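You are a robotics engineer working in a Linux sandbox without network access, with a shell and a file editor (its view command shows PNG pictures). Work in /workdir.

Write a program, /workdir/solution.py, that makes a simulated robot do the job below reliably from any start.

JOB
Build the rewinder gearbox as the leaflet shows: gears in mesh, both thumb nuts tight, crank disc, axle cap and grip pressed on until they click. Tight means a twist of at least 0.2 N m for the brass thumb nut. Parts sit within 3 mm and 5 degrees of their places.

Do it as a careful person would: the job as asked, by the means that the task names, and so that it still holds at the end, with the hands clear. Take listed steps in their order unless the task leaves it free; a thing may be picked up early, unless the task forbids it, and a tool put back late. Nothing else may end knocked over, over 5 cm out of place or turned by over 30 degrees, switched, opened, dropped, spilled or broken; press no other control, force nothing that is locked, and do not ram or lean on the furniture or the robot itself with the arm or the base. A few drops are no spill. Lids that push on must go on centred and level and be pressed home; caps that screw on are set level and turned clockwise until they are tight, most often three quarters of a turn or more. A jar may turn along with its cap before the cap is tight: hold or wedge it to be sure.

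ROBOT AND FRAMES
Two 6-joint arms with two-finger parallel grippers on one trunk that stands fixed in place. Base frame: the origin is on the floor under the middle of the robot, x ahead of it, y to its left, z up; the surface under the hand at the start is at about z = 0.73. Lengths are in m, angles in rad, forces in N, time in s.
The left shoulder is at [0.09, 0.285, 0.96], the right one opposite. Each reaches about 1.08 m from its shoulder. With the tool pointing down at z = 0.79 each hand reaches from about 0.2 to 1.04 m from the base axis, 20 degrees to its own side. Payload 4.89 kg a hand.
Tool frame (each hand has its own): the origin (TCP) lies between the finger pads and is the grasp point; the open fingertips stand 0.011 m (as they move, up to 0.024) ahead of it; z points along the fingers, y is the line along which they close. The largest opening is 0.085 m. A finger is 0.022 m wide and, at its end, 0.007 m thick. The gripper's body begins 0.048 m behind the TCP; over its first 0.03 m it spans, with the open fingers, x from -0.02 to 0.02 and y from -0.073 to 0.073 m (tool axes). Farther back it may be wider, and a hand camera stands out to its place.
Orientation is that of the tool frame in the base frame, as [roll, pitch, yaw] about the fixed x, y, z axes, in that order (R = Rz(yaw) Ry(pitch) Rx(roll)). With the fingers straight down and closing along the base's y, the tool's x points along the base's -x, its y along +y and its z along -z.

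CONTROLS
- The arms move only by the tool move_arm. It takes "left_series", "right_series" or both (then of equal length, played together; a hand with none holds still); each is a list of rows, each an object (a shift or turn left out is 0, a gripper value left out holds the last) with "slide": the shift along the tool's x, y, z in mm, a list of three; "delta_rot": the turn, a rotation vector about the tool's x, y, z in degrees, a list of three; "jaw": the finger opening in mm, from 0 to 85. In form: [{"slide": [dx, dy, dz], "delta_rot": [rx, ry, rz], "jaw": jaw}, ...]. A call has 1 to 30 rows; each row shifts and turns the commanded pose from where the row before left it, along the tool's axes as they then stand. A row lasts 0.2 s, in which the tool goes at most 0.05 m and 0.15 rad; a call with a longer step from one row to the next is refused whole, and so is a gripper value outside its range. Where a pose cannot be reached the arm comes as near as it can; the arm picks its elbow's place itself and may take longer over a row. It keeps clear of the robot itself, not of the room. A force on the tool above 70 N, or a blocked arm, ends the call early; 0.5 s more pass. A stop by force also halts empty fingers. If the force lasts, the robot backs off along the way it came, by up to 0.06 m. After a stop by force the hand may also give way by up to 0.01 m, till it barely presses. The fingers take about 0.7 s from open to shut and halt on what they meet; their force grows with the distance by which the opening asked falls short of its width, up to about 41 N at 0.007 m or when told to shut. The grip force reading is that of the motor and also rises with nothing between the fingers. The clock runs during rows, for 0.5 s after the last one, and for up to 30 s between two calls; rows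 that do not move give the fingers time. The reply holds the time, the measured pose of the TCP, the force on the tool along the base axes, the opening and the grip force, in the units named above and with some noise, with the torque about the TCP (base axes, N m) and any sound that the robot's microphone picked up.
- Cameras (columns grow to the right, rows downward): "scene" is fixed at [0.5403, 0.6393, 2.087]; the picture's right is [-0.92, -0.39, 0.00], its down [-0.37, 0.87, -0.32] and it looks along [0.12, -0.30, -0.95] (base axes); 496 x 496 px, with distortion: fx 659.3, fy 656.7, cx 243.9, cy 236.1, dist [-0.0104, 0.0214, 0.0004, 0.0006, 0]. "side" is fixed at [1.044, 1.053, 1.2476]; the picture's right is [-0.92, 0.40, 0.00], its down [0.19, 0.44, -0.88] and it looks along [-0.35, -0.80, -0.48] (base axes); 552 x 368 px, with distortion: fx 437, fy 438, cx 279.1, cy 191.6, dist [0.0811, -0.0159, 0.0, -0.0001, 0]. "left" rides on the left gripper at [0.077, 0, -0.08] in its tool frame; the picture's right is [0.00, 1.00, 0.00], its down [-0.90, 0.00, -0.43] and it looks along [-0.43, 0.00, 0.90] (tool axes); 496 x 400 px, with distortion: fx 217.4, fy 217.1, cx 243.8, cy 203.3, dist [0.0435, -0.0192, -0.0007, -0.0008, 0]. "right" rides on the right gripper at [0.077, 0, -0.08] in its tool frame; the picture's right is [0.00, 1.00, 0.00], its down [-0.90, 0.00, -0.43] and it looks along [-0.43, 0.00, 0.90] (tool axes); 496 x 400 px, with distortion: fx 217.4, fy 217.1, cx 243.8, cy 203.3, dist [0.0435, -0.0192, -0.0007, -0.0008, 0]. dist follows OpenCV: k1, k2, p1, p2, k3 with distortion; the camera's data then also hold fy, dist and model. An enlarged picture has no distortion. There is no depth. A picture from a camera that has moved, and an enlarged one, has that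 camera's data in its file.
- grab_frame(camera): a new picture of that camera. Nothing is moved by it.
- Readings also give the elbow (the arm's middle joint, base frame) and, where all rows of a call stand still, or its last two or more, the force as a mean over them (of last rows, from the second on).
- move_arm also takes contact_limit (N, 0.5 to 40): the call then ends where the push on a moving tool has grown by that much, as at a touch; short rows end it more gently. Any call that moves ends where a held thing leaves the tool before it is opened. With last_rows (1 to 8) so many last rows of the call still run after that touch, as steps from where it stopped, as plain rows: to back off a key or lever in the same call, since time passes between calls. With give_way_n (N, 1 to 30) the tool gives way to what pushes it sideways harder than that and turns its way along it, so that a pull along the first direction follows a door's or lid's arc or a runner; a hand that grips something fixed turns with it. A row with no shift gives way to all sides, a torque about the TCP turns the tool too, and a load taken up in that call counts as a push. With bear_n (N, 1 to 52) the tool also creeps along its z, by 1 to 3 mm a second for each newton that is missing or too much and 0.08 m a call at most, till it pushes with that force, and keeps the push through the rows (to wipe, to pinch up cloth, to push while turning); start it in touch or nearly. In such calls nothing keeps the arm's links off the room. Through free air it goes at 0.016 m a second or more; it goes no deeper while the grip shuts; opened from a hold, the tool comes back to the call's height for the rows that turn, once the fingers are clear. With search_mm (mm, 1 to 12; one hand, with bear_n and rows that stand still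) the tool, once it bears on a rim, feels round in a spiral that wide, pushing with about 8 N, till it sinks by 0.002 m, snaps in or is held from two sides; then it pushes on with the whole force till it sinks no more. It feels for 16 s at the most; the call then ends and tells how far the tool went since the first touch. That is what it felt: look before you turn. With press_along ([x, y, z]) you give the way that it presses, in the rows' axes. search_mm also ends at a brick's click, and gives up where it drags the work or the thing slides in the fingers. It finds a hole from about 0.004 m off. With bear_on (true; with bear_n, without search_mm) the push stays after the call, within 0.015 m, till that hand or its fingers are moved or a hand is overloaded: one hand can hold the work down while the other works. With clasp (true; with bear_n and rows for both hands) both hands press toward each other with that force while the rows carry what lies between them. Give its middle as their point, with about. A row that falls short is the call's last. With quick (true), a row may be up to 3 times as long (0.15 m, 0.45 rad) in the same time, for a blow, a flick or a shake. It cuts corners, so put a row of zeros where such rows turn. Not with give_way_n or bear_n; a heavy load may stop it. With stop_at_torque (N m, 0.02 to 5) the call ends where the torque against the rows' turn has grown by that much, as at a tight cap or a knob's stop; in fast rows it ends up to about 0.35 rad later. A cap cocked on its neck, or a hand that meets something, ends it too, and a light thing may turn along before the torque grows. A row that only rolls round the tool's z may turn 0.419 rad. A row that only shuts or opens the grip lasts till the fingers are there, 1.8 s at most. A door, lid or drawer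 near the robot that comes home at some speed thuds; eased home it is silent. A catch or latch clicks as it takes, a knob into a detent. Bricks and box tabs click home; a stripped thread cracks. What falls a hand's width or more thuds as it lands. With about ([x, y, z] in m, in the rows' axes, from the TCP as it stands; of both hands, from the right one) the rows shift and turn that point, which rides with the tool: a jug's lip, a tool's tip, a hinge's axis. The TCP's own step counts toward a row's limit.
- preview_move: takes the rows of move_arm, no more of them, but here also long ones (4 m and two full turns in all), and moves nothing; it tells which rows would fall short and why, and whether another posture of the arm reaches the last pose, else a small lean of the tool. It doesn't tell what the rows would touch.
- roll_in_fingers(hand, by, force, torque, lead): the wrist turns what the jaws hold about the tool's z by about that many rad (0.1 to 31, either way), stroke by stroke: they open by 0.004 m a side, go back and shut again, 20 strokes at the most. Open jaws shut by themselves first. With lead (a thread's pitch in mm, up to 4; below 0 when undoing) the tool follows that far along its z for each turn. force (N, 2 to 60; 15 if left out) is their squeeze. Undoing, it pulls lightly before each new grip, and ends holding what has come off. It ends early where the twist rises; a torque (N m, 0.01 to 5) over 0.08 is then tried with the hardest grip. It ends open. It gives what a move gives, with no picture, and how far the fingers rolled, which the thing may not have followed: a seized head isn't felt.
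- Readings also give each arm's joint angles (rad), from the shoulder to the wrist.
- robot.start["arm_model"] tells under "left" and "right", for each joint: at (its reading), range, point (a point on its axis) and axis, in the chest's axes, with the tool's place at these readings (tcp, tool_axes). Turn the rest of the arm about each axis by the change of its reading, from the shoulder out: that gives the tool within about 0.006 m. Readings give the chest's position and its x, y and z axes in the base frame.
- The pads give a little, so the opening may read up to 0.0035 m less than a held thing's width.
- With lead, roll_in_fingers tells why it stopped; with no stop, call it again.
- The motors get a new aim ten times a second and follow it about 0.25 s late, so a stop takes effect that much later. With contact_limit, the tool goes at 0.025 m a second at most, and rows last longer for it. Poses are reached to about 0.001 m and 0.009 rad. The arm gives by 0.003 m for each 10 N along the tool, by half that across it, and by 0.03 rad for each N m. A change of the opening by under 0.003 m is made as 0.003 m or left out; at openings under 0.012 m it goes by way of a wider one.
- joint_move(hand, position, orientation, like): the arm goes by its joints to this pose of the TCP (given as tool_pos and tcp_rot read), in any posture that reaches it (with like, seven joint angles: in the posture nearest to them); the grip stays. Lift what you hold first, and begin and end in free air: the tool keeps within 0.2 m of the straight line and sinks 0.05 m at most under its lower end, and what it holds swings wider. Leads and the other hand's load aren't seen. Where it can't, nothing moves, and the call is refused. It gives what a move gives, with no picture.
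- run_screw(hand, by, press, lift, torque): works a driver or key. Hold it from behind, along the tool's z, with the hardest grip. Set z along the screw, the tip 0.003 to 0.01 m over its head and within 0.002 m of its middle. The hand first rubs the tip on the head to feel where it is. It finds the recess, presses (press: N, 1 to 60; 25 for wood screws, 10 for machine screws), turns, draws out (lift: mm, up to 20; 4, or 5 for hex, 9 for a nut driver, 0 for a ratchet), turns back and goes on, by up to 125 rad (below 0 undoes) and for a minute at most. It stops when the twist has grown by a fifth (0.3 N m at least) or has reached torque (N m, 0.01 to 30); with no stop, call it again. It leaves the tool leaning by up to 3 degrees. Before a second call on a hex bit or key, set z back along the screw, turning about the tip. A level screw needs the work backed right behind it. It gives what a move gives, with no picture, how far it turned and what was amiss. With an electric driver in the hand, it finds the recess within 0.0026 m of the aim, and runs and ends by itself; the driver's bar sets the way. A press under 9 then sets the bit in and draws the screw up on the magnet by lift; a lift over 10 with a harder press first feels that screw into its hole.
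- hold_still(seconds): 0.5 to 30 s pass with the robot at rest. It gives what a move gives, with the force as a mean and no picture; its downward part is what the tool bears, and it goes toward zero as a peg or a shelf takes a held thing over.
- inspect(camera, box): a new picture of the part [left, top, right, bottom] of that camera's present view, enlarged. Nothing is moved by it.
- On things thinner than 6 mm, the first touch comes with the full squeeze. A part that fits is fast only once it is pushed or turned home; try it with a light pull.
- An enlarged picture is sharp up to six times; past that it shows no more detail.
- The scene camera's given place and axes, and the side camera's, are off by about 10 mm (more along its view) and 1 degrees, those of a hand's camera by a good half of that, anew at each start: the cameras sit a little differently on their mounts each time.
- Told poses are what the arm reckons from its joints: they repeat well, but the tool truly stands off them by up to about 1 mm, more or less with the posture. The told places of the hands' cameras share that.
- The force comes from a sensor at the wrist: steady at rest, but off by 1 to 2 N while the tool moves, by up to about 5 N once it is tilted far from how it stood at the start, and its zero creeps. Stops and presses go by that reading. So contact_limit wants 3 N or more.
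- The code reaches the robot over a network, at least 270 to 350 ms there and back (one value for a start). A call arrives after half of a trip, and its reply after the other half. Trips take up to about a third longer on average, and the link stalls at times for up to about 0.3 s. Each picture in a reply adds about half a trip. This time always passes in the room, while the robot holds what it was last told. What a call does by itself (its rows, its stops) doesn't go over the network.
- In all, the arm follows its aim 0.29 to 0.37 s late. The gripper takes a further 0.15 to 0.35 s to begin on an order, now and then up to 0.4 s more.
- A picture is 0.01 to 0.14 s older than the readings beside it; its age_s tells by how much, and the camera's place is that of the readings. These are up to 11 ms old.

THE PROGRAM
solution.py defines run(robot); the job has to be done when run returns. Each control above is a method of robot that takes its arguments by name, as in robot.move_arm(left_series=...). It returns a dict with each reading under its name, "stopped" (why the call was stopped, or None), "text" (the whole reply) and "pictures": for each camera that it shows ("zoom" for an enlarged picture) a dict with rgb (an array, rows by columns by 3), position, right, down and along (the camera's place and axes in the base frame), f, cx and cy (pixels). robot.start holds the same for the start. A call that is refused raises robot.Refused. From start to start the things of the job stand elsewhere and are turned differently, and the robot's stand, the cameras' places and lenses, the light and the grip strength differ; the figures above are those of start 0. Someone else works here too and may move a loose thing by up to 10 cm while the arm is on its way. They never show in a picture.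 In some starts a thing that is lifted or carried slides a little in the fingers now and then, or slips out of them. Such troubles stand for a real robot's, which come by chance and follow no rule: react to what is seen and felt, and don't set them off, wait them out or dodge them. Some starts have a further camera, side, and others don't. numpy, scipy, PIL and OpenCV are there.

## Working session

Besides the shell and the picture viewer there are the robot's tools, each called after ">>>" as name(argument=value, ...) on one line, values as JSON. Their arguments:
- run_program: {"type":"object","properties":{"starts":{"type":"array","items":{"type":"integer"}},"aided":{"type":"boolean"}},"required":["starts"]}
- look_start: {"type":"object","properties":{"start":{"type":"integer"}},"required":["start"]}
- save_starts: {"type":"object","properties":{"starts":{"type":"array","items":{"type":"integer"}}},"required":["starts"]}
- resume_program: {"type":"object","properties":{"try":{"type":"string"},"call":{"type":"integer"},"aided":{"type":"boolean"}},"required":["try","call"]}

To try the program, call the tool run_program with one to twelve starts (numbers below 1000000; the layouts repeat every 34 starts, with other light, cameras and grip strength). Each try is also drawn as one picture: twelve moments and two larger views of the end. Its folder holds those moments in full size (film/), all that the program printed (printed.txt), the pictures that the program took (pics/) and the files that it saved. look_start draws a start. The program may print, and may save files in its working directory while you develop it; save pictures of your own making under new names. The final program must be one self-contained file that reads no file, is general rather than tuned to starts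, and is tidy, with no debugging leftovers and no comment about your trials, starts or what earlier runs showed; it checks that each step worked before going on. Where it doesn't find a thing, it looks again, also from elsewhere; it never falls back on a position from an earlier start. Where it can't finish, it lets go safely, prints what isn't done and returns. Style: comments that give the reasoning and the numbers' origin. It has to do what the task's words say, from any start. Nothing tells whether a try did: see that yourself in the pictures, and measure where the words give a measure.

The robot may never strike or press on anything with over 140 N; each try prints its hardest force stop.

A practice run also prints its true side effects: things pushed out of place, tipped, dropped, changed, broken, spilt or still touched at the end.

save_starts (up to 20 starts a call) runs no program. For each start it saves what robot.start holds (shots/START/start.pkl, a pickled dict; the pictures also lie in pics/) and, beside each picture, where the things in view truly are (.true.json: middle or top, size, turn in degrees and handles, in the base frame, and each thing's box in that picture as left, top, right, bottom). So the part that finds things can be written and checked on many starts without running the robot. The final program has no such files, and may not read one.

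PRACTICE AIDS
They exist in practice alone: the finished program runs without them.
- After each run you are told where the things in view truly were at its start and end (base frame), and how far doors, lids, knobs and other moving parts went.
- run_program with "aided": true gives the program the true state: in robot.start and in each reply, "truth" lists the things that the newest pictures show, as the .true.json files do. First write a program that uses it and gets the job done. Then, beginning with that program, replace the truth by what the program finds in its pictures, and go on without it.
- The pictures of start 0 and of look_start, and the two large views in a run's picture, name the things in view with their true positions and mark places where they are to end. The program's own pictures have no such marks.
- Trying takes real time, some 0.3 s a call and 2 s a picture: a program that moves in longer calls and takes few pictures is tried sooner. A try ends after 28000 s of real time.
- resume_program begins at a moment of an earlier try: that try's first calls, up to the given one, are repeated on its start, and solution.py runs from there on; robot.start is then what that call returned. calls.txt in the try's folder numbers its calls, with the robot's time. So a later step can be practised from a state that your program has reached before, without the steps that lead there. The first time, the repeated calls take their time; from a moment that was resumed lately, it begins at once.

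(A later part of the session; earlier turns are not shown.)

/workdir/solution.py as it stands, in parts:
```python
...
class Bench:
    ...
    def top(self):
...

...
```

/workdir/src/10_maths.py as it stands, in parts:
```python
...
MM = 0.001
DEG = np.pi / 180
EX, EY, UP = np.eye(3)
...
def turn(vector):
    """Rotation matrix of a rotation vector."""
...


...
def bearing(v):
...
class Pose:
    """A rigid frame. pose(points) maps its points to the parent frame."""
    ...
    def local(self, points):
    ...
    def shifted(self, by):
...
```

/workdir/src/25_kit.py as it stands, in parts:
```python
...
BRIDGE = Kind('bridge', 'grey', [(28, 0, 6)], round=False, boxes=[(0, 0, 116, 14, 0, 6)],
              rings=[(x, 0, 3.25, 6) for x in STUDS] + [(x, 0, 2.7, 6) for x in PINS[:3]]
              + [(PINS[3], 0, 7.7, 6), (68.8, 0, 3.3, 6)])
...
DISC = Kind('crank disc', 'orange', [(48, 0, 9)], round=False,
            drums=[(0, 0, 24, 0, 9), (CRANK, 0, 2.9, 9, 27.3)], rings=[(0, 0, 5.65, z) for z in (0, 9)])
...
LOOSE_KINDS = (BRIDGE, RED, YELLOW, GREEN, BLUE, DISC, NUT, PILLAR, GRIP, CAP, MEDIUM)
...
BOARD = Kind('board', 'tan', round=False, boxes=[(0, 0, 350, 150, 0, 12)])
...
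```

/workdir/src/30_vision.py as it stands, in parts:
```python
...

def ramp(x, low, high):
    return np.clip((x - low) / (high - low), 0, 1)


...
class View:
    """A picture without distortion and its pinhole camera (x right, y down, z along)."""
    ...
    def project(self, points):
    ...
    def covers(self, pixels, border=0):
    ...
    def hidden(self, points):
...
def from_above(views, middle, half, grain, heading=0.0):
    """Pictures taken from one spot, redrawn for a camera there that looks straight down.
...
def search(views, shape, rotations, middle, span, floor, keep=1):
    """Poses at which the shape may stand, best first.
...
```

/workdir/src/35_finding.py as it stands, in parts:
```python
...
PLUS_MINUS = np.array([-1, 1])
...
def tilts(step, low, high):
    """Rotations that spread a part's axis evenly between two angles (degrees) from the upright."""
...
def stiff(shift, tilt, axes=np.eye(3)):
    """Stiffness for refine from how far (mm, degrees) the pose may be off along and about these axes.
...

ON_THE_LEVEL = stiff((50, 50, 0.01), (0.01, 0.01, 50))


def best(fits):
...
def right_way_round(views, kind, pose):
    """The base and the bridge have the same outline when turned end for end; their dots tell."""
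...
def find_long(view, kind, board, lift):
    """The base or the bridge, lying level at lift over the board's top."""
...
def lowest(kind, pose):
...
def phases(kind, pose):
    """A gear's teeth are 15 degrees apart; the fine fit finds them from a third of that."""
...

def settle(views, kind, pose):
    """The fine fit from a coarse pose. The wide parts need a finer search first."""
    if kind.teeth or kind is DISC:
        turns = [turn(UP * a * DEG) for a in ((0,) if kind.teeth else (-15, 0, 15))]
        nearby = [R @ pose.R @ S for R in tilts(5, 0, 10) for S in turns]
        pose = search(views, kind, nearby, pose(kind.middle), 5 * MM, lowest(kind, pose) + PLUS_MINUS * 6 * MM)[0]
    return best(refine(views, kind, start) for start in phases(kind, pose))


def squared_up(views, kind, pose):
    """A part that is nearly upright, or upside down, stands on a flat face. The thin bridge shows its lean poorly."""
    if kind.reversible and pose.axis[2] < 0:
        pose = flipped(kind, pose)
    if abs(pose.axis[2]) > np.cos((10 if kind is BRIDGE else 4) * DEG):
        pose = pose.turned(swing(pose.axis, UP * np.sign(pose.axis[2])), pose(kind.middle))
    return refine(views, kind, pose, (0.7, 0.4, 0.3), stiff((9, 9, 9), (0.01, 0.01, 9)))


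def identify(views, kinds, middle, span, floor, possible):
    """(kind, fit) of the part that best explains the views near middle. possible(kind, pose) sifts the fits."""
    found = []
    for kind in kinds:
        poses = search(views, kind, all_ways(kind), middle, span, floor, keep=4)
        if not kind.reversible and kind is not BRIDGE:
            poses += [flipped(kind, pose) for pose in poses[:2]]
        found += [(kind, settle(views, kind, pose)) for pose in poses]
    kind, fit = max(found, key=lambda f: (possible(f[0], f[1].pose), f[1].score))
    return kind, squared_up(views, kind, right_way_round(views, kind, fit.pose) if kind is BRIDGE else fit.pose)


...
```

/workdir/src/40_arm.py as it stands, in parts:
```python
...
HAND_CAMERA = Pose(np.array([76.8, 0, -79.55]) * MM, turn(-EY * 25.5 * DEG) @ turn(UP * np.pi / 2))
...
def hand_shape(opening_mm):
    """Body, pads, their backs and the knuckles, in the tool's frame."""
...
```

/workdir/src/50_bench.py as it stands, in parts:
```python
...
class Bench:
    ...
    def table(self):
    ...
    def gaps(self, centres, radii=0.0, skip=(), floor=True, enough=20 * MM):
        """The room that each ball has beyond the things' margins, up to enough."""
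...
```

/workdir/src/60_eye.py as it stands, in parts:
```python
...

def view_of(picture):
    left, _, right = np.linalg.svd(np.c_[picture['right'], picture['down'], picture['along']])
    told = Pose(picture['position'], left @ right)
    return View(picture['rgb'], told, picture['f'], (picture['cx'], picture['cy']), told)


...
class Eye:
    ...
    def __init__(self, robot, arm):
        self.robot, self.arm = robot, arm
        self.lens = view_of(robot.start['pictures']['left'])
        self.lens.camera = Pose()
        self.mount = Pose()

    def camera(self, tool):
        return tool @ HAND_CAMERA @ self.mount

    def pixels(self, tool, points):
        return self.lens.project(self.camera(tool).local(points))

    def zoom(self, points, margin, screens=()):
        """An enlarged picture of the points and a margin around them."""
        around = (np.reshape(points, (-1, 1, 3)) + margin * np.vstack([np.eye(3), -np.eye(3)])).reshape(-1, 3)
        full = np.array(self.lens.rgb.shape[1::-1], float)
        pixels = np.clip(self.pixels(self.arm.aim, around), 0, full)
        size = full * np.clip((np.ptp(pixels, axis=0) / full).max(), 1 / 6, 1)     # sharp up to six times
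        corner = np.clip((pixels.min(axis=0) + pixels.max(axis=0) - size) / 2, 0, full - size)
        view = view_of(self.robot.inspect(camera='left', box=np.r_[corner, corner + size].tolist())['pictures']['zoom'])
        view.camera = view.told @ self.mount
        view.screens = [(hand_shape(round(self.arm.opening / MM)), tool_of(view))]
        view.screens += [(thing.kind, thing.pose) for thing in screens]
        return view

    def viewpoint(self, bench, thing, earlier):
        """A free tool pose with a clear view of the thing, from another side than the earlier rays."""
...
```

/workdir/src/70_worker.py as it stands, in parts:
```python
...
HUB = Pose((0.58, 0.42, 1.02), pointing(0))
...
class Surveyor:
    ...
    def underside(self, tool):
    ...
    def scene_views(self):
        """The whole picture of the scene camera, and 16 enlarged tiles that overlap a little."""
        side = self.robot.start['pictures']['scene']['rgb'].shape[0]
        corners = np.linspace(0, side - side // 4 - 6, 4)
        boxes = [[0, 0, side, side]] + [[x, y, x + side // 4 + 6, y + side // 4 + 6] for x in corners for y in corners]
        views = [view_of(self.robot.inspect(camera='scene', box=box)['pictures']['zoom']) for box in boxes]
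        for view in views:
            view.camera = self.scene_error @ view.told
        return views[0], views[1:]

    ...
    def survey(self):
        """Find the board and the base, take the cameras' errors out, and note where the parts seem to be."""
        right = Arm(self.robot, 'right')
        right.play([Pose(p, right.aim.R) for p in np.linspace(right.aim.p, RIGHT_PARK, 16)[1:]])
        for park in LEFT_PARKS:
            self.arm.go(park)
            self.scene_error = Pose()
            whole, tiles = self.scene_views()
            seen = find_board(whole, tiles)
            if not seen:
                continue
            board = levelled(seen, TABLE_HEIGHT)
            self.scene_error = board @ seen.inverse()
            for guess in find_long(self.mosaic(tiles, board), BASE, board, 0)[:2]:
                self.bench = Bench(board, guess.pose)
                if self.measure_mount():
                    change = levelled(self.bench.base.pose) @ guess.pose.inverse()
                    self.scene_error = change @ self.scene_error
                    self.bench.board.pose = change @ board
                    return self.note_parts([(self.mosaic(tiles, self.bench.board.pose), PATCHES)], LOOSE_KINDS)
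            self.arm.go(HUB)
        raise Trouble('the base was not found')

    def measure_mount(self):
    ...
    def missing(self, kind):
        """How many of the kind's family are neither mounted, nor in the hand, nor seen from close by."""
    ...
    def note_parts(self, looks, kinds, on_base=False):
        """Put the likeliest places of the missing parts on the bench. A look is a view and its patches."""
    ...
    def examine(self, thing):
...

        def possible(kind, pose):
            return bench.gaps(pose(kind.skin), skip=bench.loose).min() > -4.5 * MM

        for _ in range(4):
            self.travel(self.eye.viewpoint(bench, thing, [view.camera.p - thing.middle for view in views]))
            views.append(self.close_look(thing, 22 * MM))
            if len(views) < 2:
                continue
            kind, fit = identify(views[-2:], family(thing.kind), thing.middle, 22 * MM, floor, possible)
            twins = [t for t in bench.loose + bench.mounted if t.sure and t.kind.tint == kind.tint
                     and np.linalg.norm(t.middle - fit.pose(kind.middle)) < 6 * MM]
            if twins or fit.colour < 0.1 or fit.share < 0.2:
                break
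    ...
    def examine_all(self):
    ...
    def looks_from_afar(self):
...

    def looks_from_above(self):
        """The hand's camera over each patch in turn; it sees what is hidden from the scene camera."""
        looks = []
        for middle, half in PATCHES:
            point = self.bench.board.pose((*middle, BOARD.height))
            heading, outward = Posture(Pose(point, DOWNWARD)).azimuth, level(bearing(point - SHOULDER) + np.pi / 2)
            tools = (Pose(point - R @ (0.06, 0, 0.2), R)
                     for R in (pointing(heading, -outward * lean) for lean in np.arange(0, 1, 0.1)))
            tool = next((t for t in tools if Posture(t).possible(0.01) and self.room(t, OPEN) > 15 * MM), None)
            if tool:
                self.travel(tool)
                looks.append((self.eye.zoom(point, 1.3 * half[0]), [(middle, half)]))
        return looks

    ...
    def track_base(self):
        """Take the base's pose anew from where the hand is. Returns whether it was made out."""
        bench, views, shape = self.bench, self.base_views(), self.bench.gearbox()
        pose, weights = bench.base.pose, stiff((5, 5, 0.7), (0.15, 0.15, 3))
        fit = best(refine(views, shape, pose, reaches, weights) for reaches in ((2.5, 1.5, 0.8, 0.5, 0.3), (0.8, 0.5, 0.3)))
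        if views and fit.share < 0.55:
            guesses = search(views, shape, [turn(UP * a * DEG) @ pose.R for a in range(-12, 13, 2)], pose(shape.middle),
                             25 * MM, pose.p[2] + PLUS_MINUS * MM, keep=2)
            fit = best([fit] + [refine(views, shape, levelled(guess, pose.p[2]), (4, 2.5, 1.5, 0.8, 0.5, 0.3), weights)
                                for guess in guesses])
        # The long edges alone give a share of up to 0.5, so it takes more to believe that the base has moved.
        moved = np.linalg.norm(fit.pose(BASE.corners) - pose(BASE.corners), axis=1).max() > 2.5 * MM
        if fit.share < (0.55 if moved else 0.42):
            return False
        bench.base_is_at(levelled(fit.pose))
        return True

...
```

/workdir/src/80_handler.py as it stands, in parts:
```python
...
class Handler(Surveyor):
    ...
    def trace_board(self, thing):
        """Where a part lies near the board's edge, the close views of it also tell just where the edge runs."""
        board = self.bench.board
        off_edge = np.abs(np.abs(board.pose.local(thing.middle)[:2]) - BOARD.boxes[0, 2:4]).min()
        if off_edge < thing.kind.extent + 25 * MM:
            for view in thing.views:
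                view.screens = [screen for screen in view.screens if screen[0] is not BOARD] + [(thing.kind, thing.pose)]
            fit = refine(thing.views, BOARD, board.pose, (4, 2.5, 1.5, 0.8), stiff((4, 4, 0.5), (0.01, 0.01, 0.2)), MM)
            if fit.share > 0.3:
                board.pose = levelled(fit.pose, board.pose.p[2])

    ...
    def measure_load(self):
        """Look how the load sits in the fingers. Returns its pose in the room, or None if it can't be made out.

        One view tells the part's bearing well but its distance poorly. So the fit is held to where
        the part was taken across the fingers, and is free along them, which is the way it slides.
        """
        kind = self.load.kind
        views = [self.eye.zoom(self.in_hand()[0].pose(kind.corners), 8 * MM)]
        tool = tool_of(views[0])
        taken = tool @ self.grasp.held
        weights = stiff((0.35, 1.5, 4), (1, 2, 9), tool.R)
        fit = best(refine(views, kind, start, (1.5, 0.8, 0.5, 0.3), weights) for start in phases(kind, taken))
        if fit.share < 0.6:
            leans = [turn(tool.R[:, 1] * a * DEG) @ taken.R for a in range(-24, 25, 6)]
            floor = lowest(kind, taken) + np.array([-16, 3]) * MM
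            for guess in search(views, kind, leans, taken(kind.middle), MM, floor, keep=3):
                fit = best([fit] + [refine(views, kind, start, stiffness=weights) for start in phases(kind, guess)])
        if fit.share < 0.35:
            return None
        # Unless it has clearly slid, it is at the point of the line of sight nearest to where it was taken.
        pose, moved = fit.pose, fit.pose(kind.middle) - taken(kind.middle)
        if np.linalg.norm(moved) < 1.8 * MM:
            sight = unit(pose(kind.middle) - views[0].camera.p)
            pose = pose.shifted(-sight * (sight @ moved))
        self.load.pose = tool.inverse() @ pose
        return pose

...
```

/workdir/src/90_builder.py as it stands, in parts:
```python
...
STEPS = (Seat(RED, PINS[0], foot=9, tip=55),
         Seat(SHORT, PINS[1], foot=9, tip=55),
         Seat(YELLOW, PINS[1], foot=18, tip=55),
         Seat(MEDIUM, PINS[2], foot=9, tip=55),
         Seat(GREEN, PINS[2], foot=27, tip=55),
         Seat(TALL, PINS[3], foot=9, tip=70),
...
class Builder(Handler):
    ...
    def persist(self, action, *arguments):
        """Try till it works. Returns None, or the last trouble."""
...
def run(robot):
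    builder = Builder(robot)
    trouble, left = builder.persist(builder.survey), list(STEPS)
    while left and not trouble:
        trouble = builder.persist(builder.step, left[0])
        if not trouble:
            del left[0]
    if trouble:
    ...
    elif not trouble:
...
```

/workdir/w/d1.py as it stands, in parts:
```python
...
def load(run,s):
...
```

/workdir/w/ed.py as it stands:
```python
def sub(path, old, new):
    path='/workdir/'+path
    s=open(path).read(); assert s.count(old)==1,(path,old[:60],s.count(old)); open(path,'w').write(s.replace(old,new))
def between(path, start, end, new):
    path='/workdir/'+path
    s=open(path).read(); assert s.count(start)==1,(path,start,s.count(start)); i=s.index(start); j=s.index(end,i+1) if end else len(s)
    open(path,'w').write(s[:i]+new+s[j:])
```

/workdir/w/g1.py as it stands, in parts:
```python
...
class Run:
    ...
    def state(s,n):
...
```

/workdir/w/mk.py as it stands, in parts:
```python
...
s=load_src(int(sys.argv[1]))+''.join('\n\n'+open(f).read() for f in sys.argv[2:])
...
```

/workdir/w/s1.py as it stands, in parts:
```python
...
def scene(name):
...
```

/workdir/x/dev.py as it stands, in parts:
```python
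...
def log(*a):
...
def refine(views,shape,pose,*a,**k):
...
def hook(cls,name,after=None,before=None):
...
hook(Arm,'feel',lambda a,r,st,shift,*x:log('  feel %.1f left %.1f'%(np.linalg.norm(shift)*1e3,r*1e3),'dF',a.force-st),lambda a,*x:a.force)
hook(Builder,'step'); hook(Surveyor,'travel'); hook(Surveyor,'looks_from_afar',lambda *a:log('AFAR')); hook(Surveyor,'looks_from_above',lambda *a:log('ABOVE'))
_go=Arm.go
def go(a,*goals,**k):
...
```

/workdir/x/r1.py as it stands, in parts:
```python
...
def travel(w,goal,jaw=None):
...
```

```bash
cd /workdir && cp -r src src_030 && cat > /tmp/e.py <<'EOF'
from ed import *
# A
sub('src/70_worker.py','''        def possible(kind, pose):
            return bench.gaps(pose(kind.skin), skip=bench.loose).min() > -4.5 * MM

        for _ in range(4):
            self.travel(self.eye.viewpoint(bench, thing, [view.camera.p - thing.middle for view in views]))
''','''        def possible(kind, pose):
            """Whether it is sunk by less than 3.3 mm. What is deep in the board is not to count as near its underside."""
            skin = np.maximum(pose(kind.skin), (-np.inf, -np.inf, bench.table + BOARD.height / 2))
            return lowest(kind, pose) > bench.table - 3.3 * MM and bench.gaps(skin, skip=bench.loose).min() > -4.5 * MM

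        for _ in range(4):
            try:
                tool = self.eye.viewpoint(bench, thing, [view.camera.p - thing.middle for view in views])
            except Trouble:
                break
            self.travel(tool)
''')
# B: colour casts
sub('src/60_eye.py','''def view_of(picture):
    left, _, right = np.linalg.svd(np.c_[picture['right'], picture['down'], picture['along']])
    told = Pose(picture['position'], left @ right)
    return View(picture['rgb'], told, picture['f'], (picture['cx'], picture['cy']), told)
''','''def view_of(picture, gains=1.0):
    left, _, right = np.linalg.svd(np.c_[picture['right'], picture['down'], picture['along']])
    told = Pose(picture['position'], left @ right)
    rgb = np.clip(np.round(picture['rgb'] * np.float32(gains)), 0, 255).astype(np.uint8)
    return View(rgb, told, picture['f'], (picture['cx'], picture['cy']), told)
''')
sub('src/60_eye.py','''        self.mount = Pose()

    def camera''','''        self.mount = Pose()
        self.gains = 1.0

    def balance(self, board):
        """Take the camera's colour cast out, by the tan of the board below it."""
        self.gains = 1.0
        points = board(np.array([(x, y, 12) for x in range(-330, 331, 10) for y in range(-130, 131, 10)]) * MM)
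        view = self.zoom(points, 0.0)
        pixels = view.project(points)
        column, row = np.round(pixels[view.covers(pixels) & ~view.hidden(points)]).astype(int).T
        if len(row) > 100:
            self.gains = colour_gains(view.rgb[row, column], BOARD_COLOUR)

    def camera''')
sub('src/60_eye.py','''        view = view_of(self.robot.inspect(camera='left', box=np.r_[corner, corner + size].tolist())['pictures']['zoom'])
''','''        reply = self.robot.inspect(camera='left', box=np.r_[corner, corner + size].tolist())
        view = view_of(reply['pictures']['zoom'], self.gains)
''')
sub('src/30_vision.py','''

def ramp(x, low, high):''','''# Red, green and blue of the board and of the white table, as ratios, in a picture without a colour cast.
BOARD_COLOUR, TABLE_COLOUR = (1.07, 1, 0.835), (1.015, 1, 0.965)


def colour_gains(pixels, colour):
    """The factors for red, green and blue that give most of these pixels their true colour."""
    gains = colour / np.maximum(np.median(pixels, axis=0), 1)
    return np.clip(gains / gains[1], 0.8, 1.25)


def table_gains(rgb):
    """colour_gains for a picture of the whole work place, in whose middle the brightest is the table."""
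    pixels = rgb[len(rgb) // 5:-len(rgb) // 5, len(rgb) // 5:-len(rgb) // 5].reshape(-1, 3)
    pixels = pixels[pixels.max(axis=1) < 250]
    brightness = pixels.mean(axis=1)
    return colour_gains(pixels[brightness >= np.percentile(brightness, 60)], TABLE_COLOUR)


def ramp(x, low, high):''')
sub('src/70_worker.py','''        views = [view_of(self.robot.inspect(camera='scene', box=box)['pictures']['zoom']) for box in boxes]
''','''        pictures = [self.robot.inspect(camera='scene', box=box)['pictures']['zoom'] for box in boxes]
        gains = table_gains(pictures[0]['rgb'])
        views = [view_of(picture, gains) for picture in pictures]
''')
sub('src/70_worker.py','''        self.arm.go(HUB)
        for turned, lean, stand''','''        self.arm.go(HUB)
        self.eye.balance(bench.board.pose)
        for turned, lean, stand''')
sub('src/70_worker.py','''    def looks_from_above(self):''','''    def take_stock(self):
        """See all parts from close by before any is moved, so that the hand knows what to keep clear of."""
        self.examine_all()
        looks = None
        for _ in range(3):
            kinds = [kind for kind in LOOSE_KINDS if self.missing(kind) > 0]
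            if kinds:
                looks = looks or self.looks_from_afar()
                self.note_parts(looks, kinds)
                self.examine_all()

    def looks_from_above(self):''')
sub('src/90_builder.py','''    trouble, left = builder.persist(builder.survey), list(STEPS)
''','''    trouble, left = builder.persist(builder.survey) or builder.persist(builder.take_stock), list(STEPS)
''')
# C
between('src/35_finding.py','def settle(views','def squared_up','''def settle(views, kind, pose):
    """The fine fit from a coarse pose. The wide parts need a finer search first."""
    middle, floor = pose(kind.middle), lowest(kind, pose) + PLUS_MINUS * 6 * MM
    if kind is BRIDGE:
        nearby = [turn(UP * a * DEG / 2) @ pose.R for a in range(-4, 5)]
        pose = right_way_round(views, kind, search(views, kind, nearby, middle, 6 * MM, floor)[0])
        # Its upper and lower edges are easily taken for each other, so it is first fitted level, from three heights.
        pose = best(refine(views, kind, pose.shifted(UP * z * MM), (4, 2.5, 1.5, 0.8, 0.5, 0.3), NO_LEANING)
                    for z in (-3, 0, 3)).pose
    elif kind.teeth or kind is DISC:
        turns = [turn(UP * a * DEG) for a in ((0,) if kind.teeth else (-15, 0, 15))]
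        pose = search(views, kind, [R @ pose.R @ S for R in tilts(5, 0, 10) for S in turns], middle, 5 * MM, floor)[0]
    return best(refine(views, kind, start) for start in phases(kind, pose))


''')
sub('src/35_finding.py','(0.7, 0.4, 0.3), stiff((9, 9, 9), (0.01, 0.01, 9)))','(0.7, 0.4, 0.3), NO_LEANING)')
sub('src/35_finding.py','''ON_THE_LEVEL = stiff((50, 50, 0.01), (0.01, 0.01, 50))
''','''ON_THE_LEVEL = stiff((50, 50, 0.01), (0.01, 0.01, 50))
NO_LEANING = stiff((9, 9, 9), (0.01, 0.01, 9))
''')
sub('src/35_finding.py','squared_up(views, kind, right_way_round(views, kind, fit.pose) if kind is BRIDGE else fit.pose)','squared_up(views, kind, fit.pose)')
# D
sub('src/80_handler.py','''            for guess in search(views, kind, leans, taken(kind.middle), MM, floor, keep=3):
                fit = best([fit] + [refine(views, kind, start, stiffness=weights) for start in phases(kind, guess)])
''','''            guesses = search(views, kind, leans, taken(kind.middle), MM, floor, keep=3)
            slid = best(refine(views, kind, start, stiffness=weights)
                        for guess in guesses for start in phases(kind, guess))
            # A small part fits about as well with a false lean, so this has to fit clearly better.
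            if slid.share > fit.share + 0.08:
                fit = best([fit, slid])
''')
sub('x/dev.py',"hook(Builder,'step');","hook(Eye,'balance',lambda e,r,st,b:log('gains',e.gains)); hook(Surveyor,'take_stock',lambda w,r,st:log('stock missing',[k.name for k in LOOSE_KINDS if w.missing(k)>0])); hook(Builder,'step');")
EOF
PYTHONPATH=w python3 /tmp/e.py && python3 w/mk.py 90 x/dev.py x/r1.py && cat > w/s6.py <<'EOF'
import sys; sys.path.insert(0,'w')
from g1 import *
# with the colour balance: bridge, base and parts from the saved scene pictures
for d in sorted(glob.glob('runs/02[6]_*')+glob.glob('runs/030_*')):
    name=os.path.basename(d); f=sorted(glob.glob(d+'/scene*.pkl'),key=lambda f:int(re.findall(r'scene(\d+)',f)[0]))[0]
    raw=pickle.load(open(f,'rb')); g=table_gains(cv2.imdecode(raw[0][0],1))
    vs=[View(np.clip(np.round(cv2.imdecode(im,1)*g),0,255).astype(np.uint8),Pose(*t),ff,c,Pose(*t)) for im,t,ff,c in raw]
    S=pickle.load(open(sorted(glob.glob(d+'/state*.pkl'),key=lambda f:int(re.findall(r'state(\d+)',f)[0]))[0],'rb'))
    err,board=Pose(*S['scene']),Pose(*S['board'])
    for v in vs: v.camera=err@v.told
    m=from_above(vs[1:], board((0, -0.05, BOARD.height)), (0.54, 0.32), 0.6 * MM, bearing(board.R[:, 0]))
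    pts=board(np.array([(x, y, 12) for x in range(-330, 331, 10) for y in range(-130, 131, 10)]) * MM)
    lens=View(np.zeros((400,496,3),np.uint8),HUB@HAND_CAMERA,217,(244,203),screens=[(hand_shape(85),HUB)])
    print(name,g,[(board.local(f.pose.p)[:2]*1e3,round(f.share,2),round(f.colour,2)) for f in find_long(m,BRIDGE,board,9*MM)],'hub sees',(lens.covers(lens.project(pts))&~lens.hidden(pts)).sum())
EOF
python3 w/s6.py
```

```text
026_start0 [0.98 1.   1.  ] [(array([ 15.89, -94.81]), np.float64(0.71), 0.72)] hub sees 1679
026_start1 [1.03 1.   1.01] [(array([ 15.71, -94.95]), np.float64(0.69), 0.77)] hub sees 918
026_start11 [1.   1.   0.99] [(array([ 16.09, -94.73]), np.float64(0.67), 0.84)] hub sees 1729
026_start16 [1.03 1.   0.96] [(array([ 15.72, -94.47]), np.float64(0.61), 0.88)] hub sees 1673
026_start2 [0.99 1.   0.99] [(array([  6.71, -94.59]), np.float64(0.58), 0.76), (array([-7.56, 29.11]), np.float64(0.41), 0.85)] hub sees 1721
026_start20 [0.99 1.   1.01] [(array([ 15.13, -92.84]), np.float64(0.82), 0.84)] hub sees 1580
026_start24 [0.99 1.   0.98] [(array([ 16.89, -94.8 ]), np.float64(0.7), 0.86)] hub sees 1649
026_start3 [0.94 1.   1.02] [(array([ 15.31, -95.44]), np.float64(0.71), 0.85)] hub sees 1718
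026_start5 [0.99 1.   0.99] [(array([ 10.15, -95.97]), np.float64(0.67), 0.79)] hub sees 1721
026_start6 [1.   1.   0.98] [(array([ 14.86, -95.28]), np.float64(0.73), 0.86), (array([-137.28,  161.82]), np.float64(0.35), 0.73)] hub sees 1729
026_start8 [1.   1.   1.03] [(array([ 16.15, -94.76]), np.float64(0.66), 0.88)] hub sees 1686
026_start9 [1.   1.   1.02] [(array([ 15.74, -95.22]), np.float64(0.75), 0.81)] hub sees 1580
030_start10 [1.01 1.   1.01] [(array([ 15.36, -95.35]), np.float64(0.72), 0.77)] hub sees 1629
030_start12 [1.   1.   0.99] [(array([ 16.24, -94.74]), np.float64(0.67), 0.9)] hub sees 1715
030_start18 [1.02 1.   0.97] [(array([ 16.62, -94.79]), np.float64(0.66), 0.89)] hub sees 1686
030_start19 [0.96 1.   1.02] [(array([ 11.75, -95.41]), np.float64(0.58), 0.79)] hub sees 1670
030_start2 [0.99 1.   0.99] [(array([  6.57, -94.64]), np.float64(0.58), 0.74), (array([-7.59, 29.08]), np.float64(0.41), 0.85)] hub sees 1721
030_start21 [0.99 1.   1.02] [(array([ 14.19, -95.19]), np.float64(0.72), 0.84)] hub sees 1729
030_start22 [1.01 1.   1.  ] [(array([ 19.52, -94.05]), np.float64(0.72), 0.85)] hub sees 1587
030_start23 [0.96 1.   1.01] [(array([ 18.44, -95.63]), np.float64(0.87), 0.88)] hub sees 1576
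030_start26 [1.1  1.   0.92] [(array([ 14.7 , -94.93]), np.float64(0.68), 0.89), (array([ 12.06, 162.49]), np.float64(0.35), 0.7)] hub sees 1725
030_start27 [1.02 1.   0.99] [(array([ 19.19, -92.36]), np.float64(0.69), 0.88)] hub sees 1726
030_start4 [0.99 1.   1.06] [(array([ 15.65, -94.88]), np.float64(0.69), 0.83)] hub sees 1727
030_start7 [0.98 1.   1.  ] [(array([ 16.66, -94.56]), np.float64(0.65), 0.82), (array([103.43, 162.22]), np.float64(0.33), 0.76)] hub sees 1729
```

```bash
cd /workdir && cat src/10_maths.py src/20_shapes.py; awk 'length>120{print FILENAME":"FNR": "length}' src/*.py
```

```text
import copy
import functools
import itertools

import cv2
import numpy as np
from scipy.optimize import least_squares
from scipy.spatial.transform import Rotation

MM = 0.001
DEG = np.pi / 180
EX, EY, UP = np.eye(3)


# ---------------------------------------------------------------------------
# Geometry
# ---------------------------------------------------------------------------

def unit(v):
    return v / np.maximum(np.linalg.norm(v, axis=-1, keepdims=True), 1e-12)


def turn(vector):
    """Rotation matrix of a rotation vector."""
    return cv2.Rodrigues(np.asarray(vector, float))[0]


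def turn_vector(matrix):
    return Rotation.from_matrix(matrix).as_rotvec()


def angle_between(a, b):
    return float(np.arccos(np.clip(unit(a) @ unit(b), -1, 1)))


def swing(a, b):
    """The smallest rotation that takes direction a to direction b."""
    axis = np.cross(a, b)
    if np.linalg.norm(axis) < 1e-9:
        axis = np.cross(a, EX if abs(a[0]) < 0.9 else EY)
    return turn(unit(axis) * angle_between(a, b))


def wrap(angle):
    return (angle + np.pi) % (2 * np.pi) - np.pi


def level(angle):
    """Horizontal unit vector with this bearing."""
    return np.array([np.cos(angle), np.sin(angle), 0.0])


def bearing(v):
    return float(np.arctan2(v[1], v[0]))


class Pose:
    """A rigid frame. pose(points) maps its points to the parent frame."""

    def __init__(self, p=(0, 0, 0), R=np.eye(3)):
        self.p = np.array(p, float)
        self.R = np.array(R, float)

    def __call__(self, points):
        return np.asarray(points) @ self.R.T + self.p

    def __matmul__(self, other):
        return Pose(self(other.p), self.R @ other.R)

    def local(self, points):
        return (np.asarray(points) - self.p) @ self.R

    def inverse(self):
        return Pose(-self.R.T @ self.p, self.R.T)

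    def shifted(self, by):
        return Pose(self.p + by, self.R)

    def turned(self, rotation, about):
        return Pose(about + rotation @ (self.p - about), rotation @ self.R)

    @property
    def axis(self):
        return self.R[:, 2]


# ---------------------------------------------------------------------------
# Shapes: what the cameras look for and what the hand must keep clear of
# ---------------------------------------------------------------------------

class Shape:
    """A part made of upright drums and boxes, with the edges that show on it.

    All arguments are in mm, in the part's own frame (z = 0 at its foot).
    drums: (x, y, radius, z0, z1)      solids whose rims and sides are edges
    boxes: (x, y, half x, half y, z0, z1)
    rings: (x, y, radius, z)           further circles: bores and painted dots
    teeth: (count, root radius, tip radius, z0, z1) of a gear's wheel
    bulk:  drums that hide things but have no clean edges (pinions, domes)
    """

    def __init__(self, tint, drums=(), boxes=(), rings=(), teeth=None, bulk=()):
        self.tint = tint
        self.drums = np.array(drums, float).reshape(-1, 5) * MM
        self.boxes = np.array(boxes, float).reshape(-1, 6) * MM
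        self.rings = np.array(rings, float).reshape(-1, 4) * MM
        self.solids = np.vstack([self.drums, np.array(bulk, float).reshape(-1, 5) * MM])
        self.teeth = teeth
        if teeth:
            _, root, tip, z0, z1 = teeth
            self.solids = np.vstack([self.solids, np.array([0, 0, (root + tip) / 2, z0, z1]) * MM])
        self.hulls = [np.vstack([circle(x, y, r, z, 16)[0] for z in (z0, z1)])
                      for x, y, r, z0, z1 in self.solids]
        self.hulls += [np.array(list(itertools.product((x - a, x + a), (y - b, y + b), (z0, z1))))
                       for x, y, a, b, z0, z1 in self.boxes]
        self.corners = np.vstack(self.hulls)
        self.low, self.high = self.corners.min(axis=0) - 2.5 * MM, self.corners.max(axis=0) + 2.5 * MM
        self.height = self.corners[:, 2].max()
        self.middle = np.array([0, 0, self.height / 2])
        self.radius = teeth[2] * MM if teeth else np.hypot(*self.corners[:, :2].T).max()
        self.extent = np.hypot(self.radius, self.height / 2)
        self._creases = {}

    def creases(self, step, with_teeth):
        """Points and tangents of the edges that do not depend on the viewpoint."""
        if (step, with_teeth) not in self._creases:
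            rims = [(x, y, r, z) for x, y, r, z0, z1 in self.drums for z in (z0, z1)]
            found = [circle(x, y, r, z, max(12, int(2 * np.pi * r / step)))
                     for x, y, r, z in [*rims, *self.rings]]
            for x, y, a, b, z0, z1 in self.boxes:
                loop = [(x - a, y - b), (x + a, y - b), (x + a, y + b), (x - a, y + b)]
                for (c, d), z in itertools.product(zip(loop, loop[1:] + loop[:1]), (z0, z1)):
                    found.append(line((*c, z), (*d, z), step))
            if self.teeth and with_teeth:
                found += tooth_edges(*self.teeth)
            self._creases[step, with_teeth] = [np.vstack(a) for a in zip(*found)]
        return self._creases[step, with_teeth]

    def edges(self, eye, step, with_teeth=True):
        """Points and tangents of the edges that can be seen from eye."""
        found = [self.creases(step, with_teeth)]
        for x, y, r, z0, z1 in self.drums:
            away = np.hypot(eye[0] - x, eye[1] - y)
            if away > 1.3 * r:
                for side in (-1, 1):
                    at = r * level(bearing(eye - (x, y, 0)) + side * np.arccos(r / away))
                    found.append(line(at + (x, y, z0), at + (x, y, z1), step))
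        points, tangents = (np.vstack(a) for a in zip(*found))
        seen = ~self.hides(points, eye, -0.06 * MM)
        return points[seen], tangents[seen]

    def hides(self, points, eye, margin):
        """Which points have a solid, grown by margin, between them and eye."""
        ray = eye - points
        ray[np.abs(ray) < 1e-9] = 1e-9

        def slab(k, low, high):
            a = (low - margin - points[:, k, None]) / ray[:, k, None]
            b = (high + margin - points[:, k, None]) / ray[:, k, None]
            return np.minimum(a, b), np.maximum(a, b)

        def cut(*spans):
            enter = np.max([s[0] for s in spans], axis=0)
            leave = np.min([s[1] for s in spans], axis=0)
            return ((enter < leave) & (leave > 0) & (enter < 1)).any(axis=1)

        x, y, r, z0, z1 = self.solids.T
        dx, dy = points[:, :1] - x, points[:, 1:2] - y
        square = (ray[:, :2] ** 2).sum(axis=1, keepdims=True)
        nearest = -(dx * ray[:, :1] + dy * ray[:, 1:2]) / square
        half = np.sqrt(np.maximum(nearest ** 2 - (dx ** 2 + dy ** 2 - (r + margin) ** 2) / square, 0))
        hidden = cut((nearest - half, nearest + half), slab(2, z0, z1))
        x, y, a, b, z0, z1 = self.boxes.T
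        return hidden | cut(slab(0, x - a, x + a), slab(1, y - b, y + b), slab(2, z0, z1))

    def distance(self, points):
        """Signed distance of points (own frame) from the solids."""
        px, py, pz = (points[..., k, None] for k in range(3))
        x, y, r, z0, z1 = self.solids.T
        if self.teeth:
            r = np.append(r[:-1], self.radius)
        gaps = [[np.hypot(px - x, py - y) - r, np.maximum(z0 - pz, pz - z1)]]
        x, y, a, b, z0, z1 = self.boxes.T
        gaps.append([np.abs(px - x) - a, np.abs(py - y) - b, np.maximum(z0 - pz, pz - z1)])
        each = [np.linalg.norm(np.maximum(g, 0), axis=0) + np.minimum(np.max(g, axis=0), 0) for g in gaps]
        return np.concatenate(each, axis=-1).min(axis=-1)


def circle(x, y, r, z, count):
    a = np.arange(count) * 2 * np.pi / count
    return (np.c_[x + r * np.cos(a), y + r * np.sin(a), np.full(count, z)],
            np.c_[-np.sin(a), np.cos(a), np.zeros(count)])


def line(start, end, step):
    start, end = np.array(start, float), np.array(end, float)
    count = max(1, round(np.linalg.norm(end - start) / step))
    share = (np.arange(count)[:, None] + 0.5) / count
    return start + share * (end - start), np.tile(unit(end - start), (count, 1))


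def tooth_edges(count, root, tip, z0, z1):
    """Flanks of a wheel's teeth on its two faces, and the root circle between them."""
    outline = [((root + 0.5, 1.3), (root + 2.0, 1.3)), ((tip - 2.0, 1.15), (tip - 0.3, 0.45))]
    found = []
    for k, z in itertools.product(range(count), (z0, z1)):
        spin = turn(UP * 2 * np.pi * k / count) * MM
        for ((r0, w0), (r1, w1)), side in itertools.product(outline, (-1, 1)):
            found.append(line(spin @ (r0, side * w0, z), spin @ (r1, side * w1, z), 2 * MM))
    return found
src/70_worker.py:205: 122
src/70_worker.py:306: 124
src/80_handler.py:37: 121
```

```bash
cd /workdir && cat w/common.py; cat > /tmp/e.py <<'EOF'
from ed import *
sub('src/70_worker.py','''"""Whether it is sunk by less than 3.3 mm. What is deep in the board is not to count as near its underside."""
''','''"""Whether it is sunk in nothing by over 3.3 mm. Depth in the board is to count from its top."""
''')
sub('src/70_worker.py','''        fit = best(refine(views, shape, pose, reaches, weights) for reaches in ((2.5, 1.5, 0.8, 0.5, 0.3), (0.8, 0.5, 0.3)))
''','''        fit = best(refine(views, shape, pose, wide + (0.8, 0.5, 0.3), weights) for wide in ((2.5, 1.5), ()))
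''')
sub('src/80_handler.py','''                view.screens = [screen for screen in view.screens if screen[0] is not BOARD] + [(thing.kind, thing.pose)]
''','''                view.screens = [s for s in view.screens if s[0] is not BOARD] + [(thing.kind, thing.pose)]
''')
sub('src/10_maths.py','''import copy
import functools''','''"""Builds the rewinder gearbox with the left hand, in the leaflet's order.

The scene camera finds the board and tells roughly where the parts lie. The hand's camera then fits
a model of each part to the edges in enlarged pictures: before it is taken, in the fingers, and on its
pin. Every approach is made by feel, and a step that did not work is tried again after a new look.

Lengths are in m and angles in rad, unless a table or a docstring says mm or degrees.
"""
import copy
import functools''')
EOF
PYTHONPATH=w python3 /tmp/e.py && awk 'length>120{print FILENAME":"FNR": "length}' src/*.py; python3 w/mk.py 90 x/dev.py x/r1.py; head -12 solution.py
```

```text
import sys,pickle,glob,time,json,os
sys.path.insert(0,'/workdir/w')
from mont import mont
def load_src(upto=99):
    return ''.join(open(f).read() for f in sorted(glob.glob('/workdir/src/*.py')) if int(os.path.basename(f)[:2])<=upto)
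"""Builds the rewinder gearbox with the left hand, in the leaflet's order.

The scene camera finds the board and tells roughly where the parts lie. The hand's camera then fits
a model of each part to the edges in enlarged pictures: before it is taken, in the fingers, and on its
pin. Every approach is made by feel, and a step that did not work is tried again after a new look.

Lengths are in m and angles in rad, unless a table or a docstring says mm or degrees.
"""
import copy
import functools
import itertools
```

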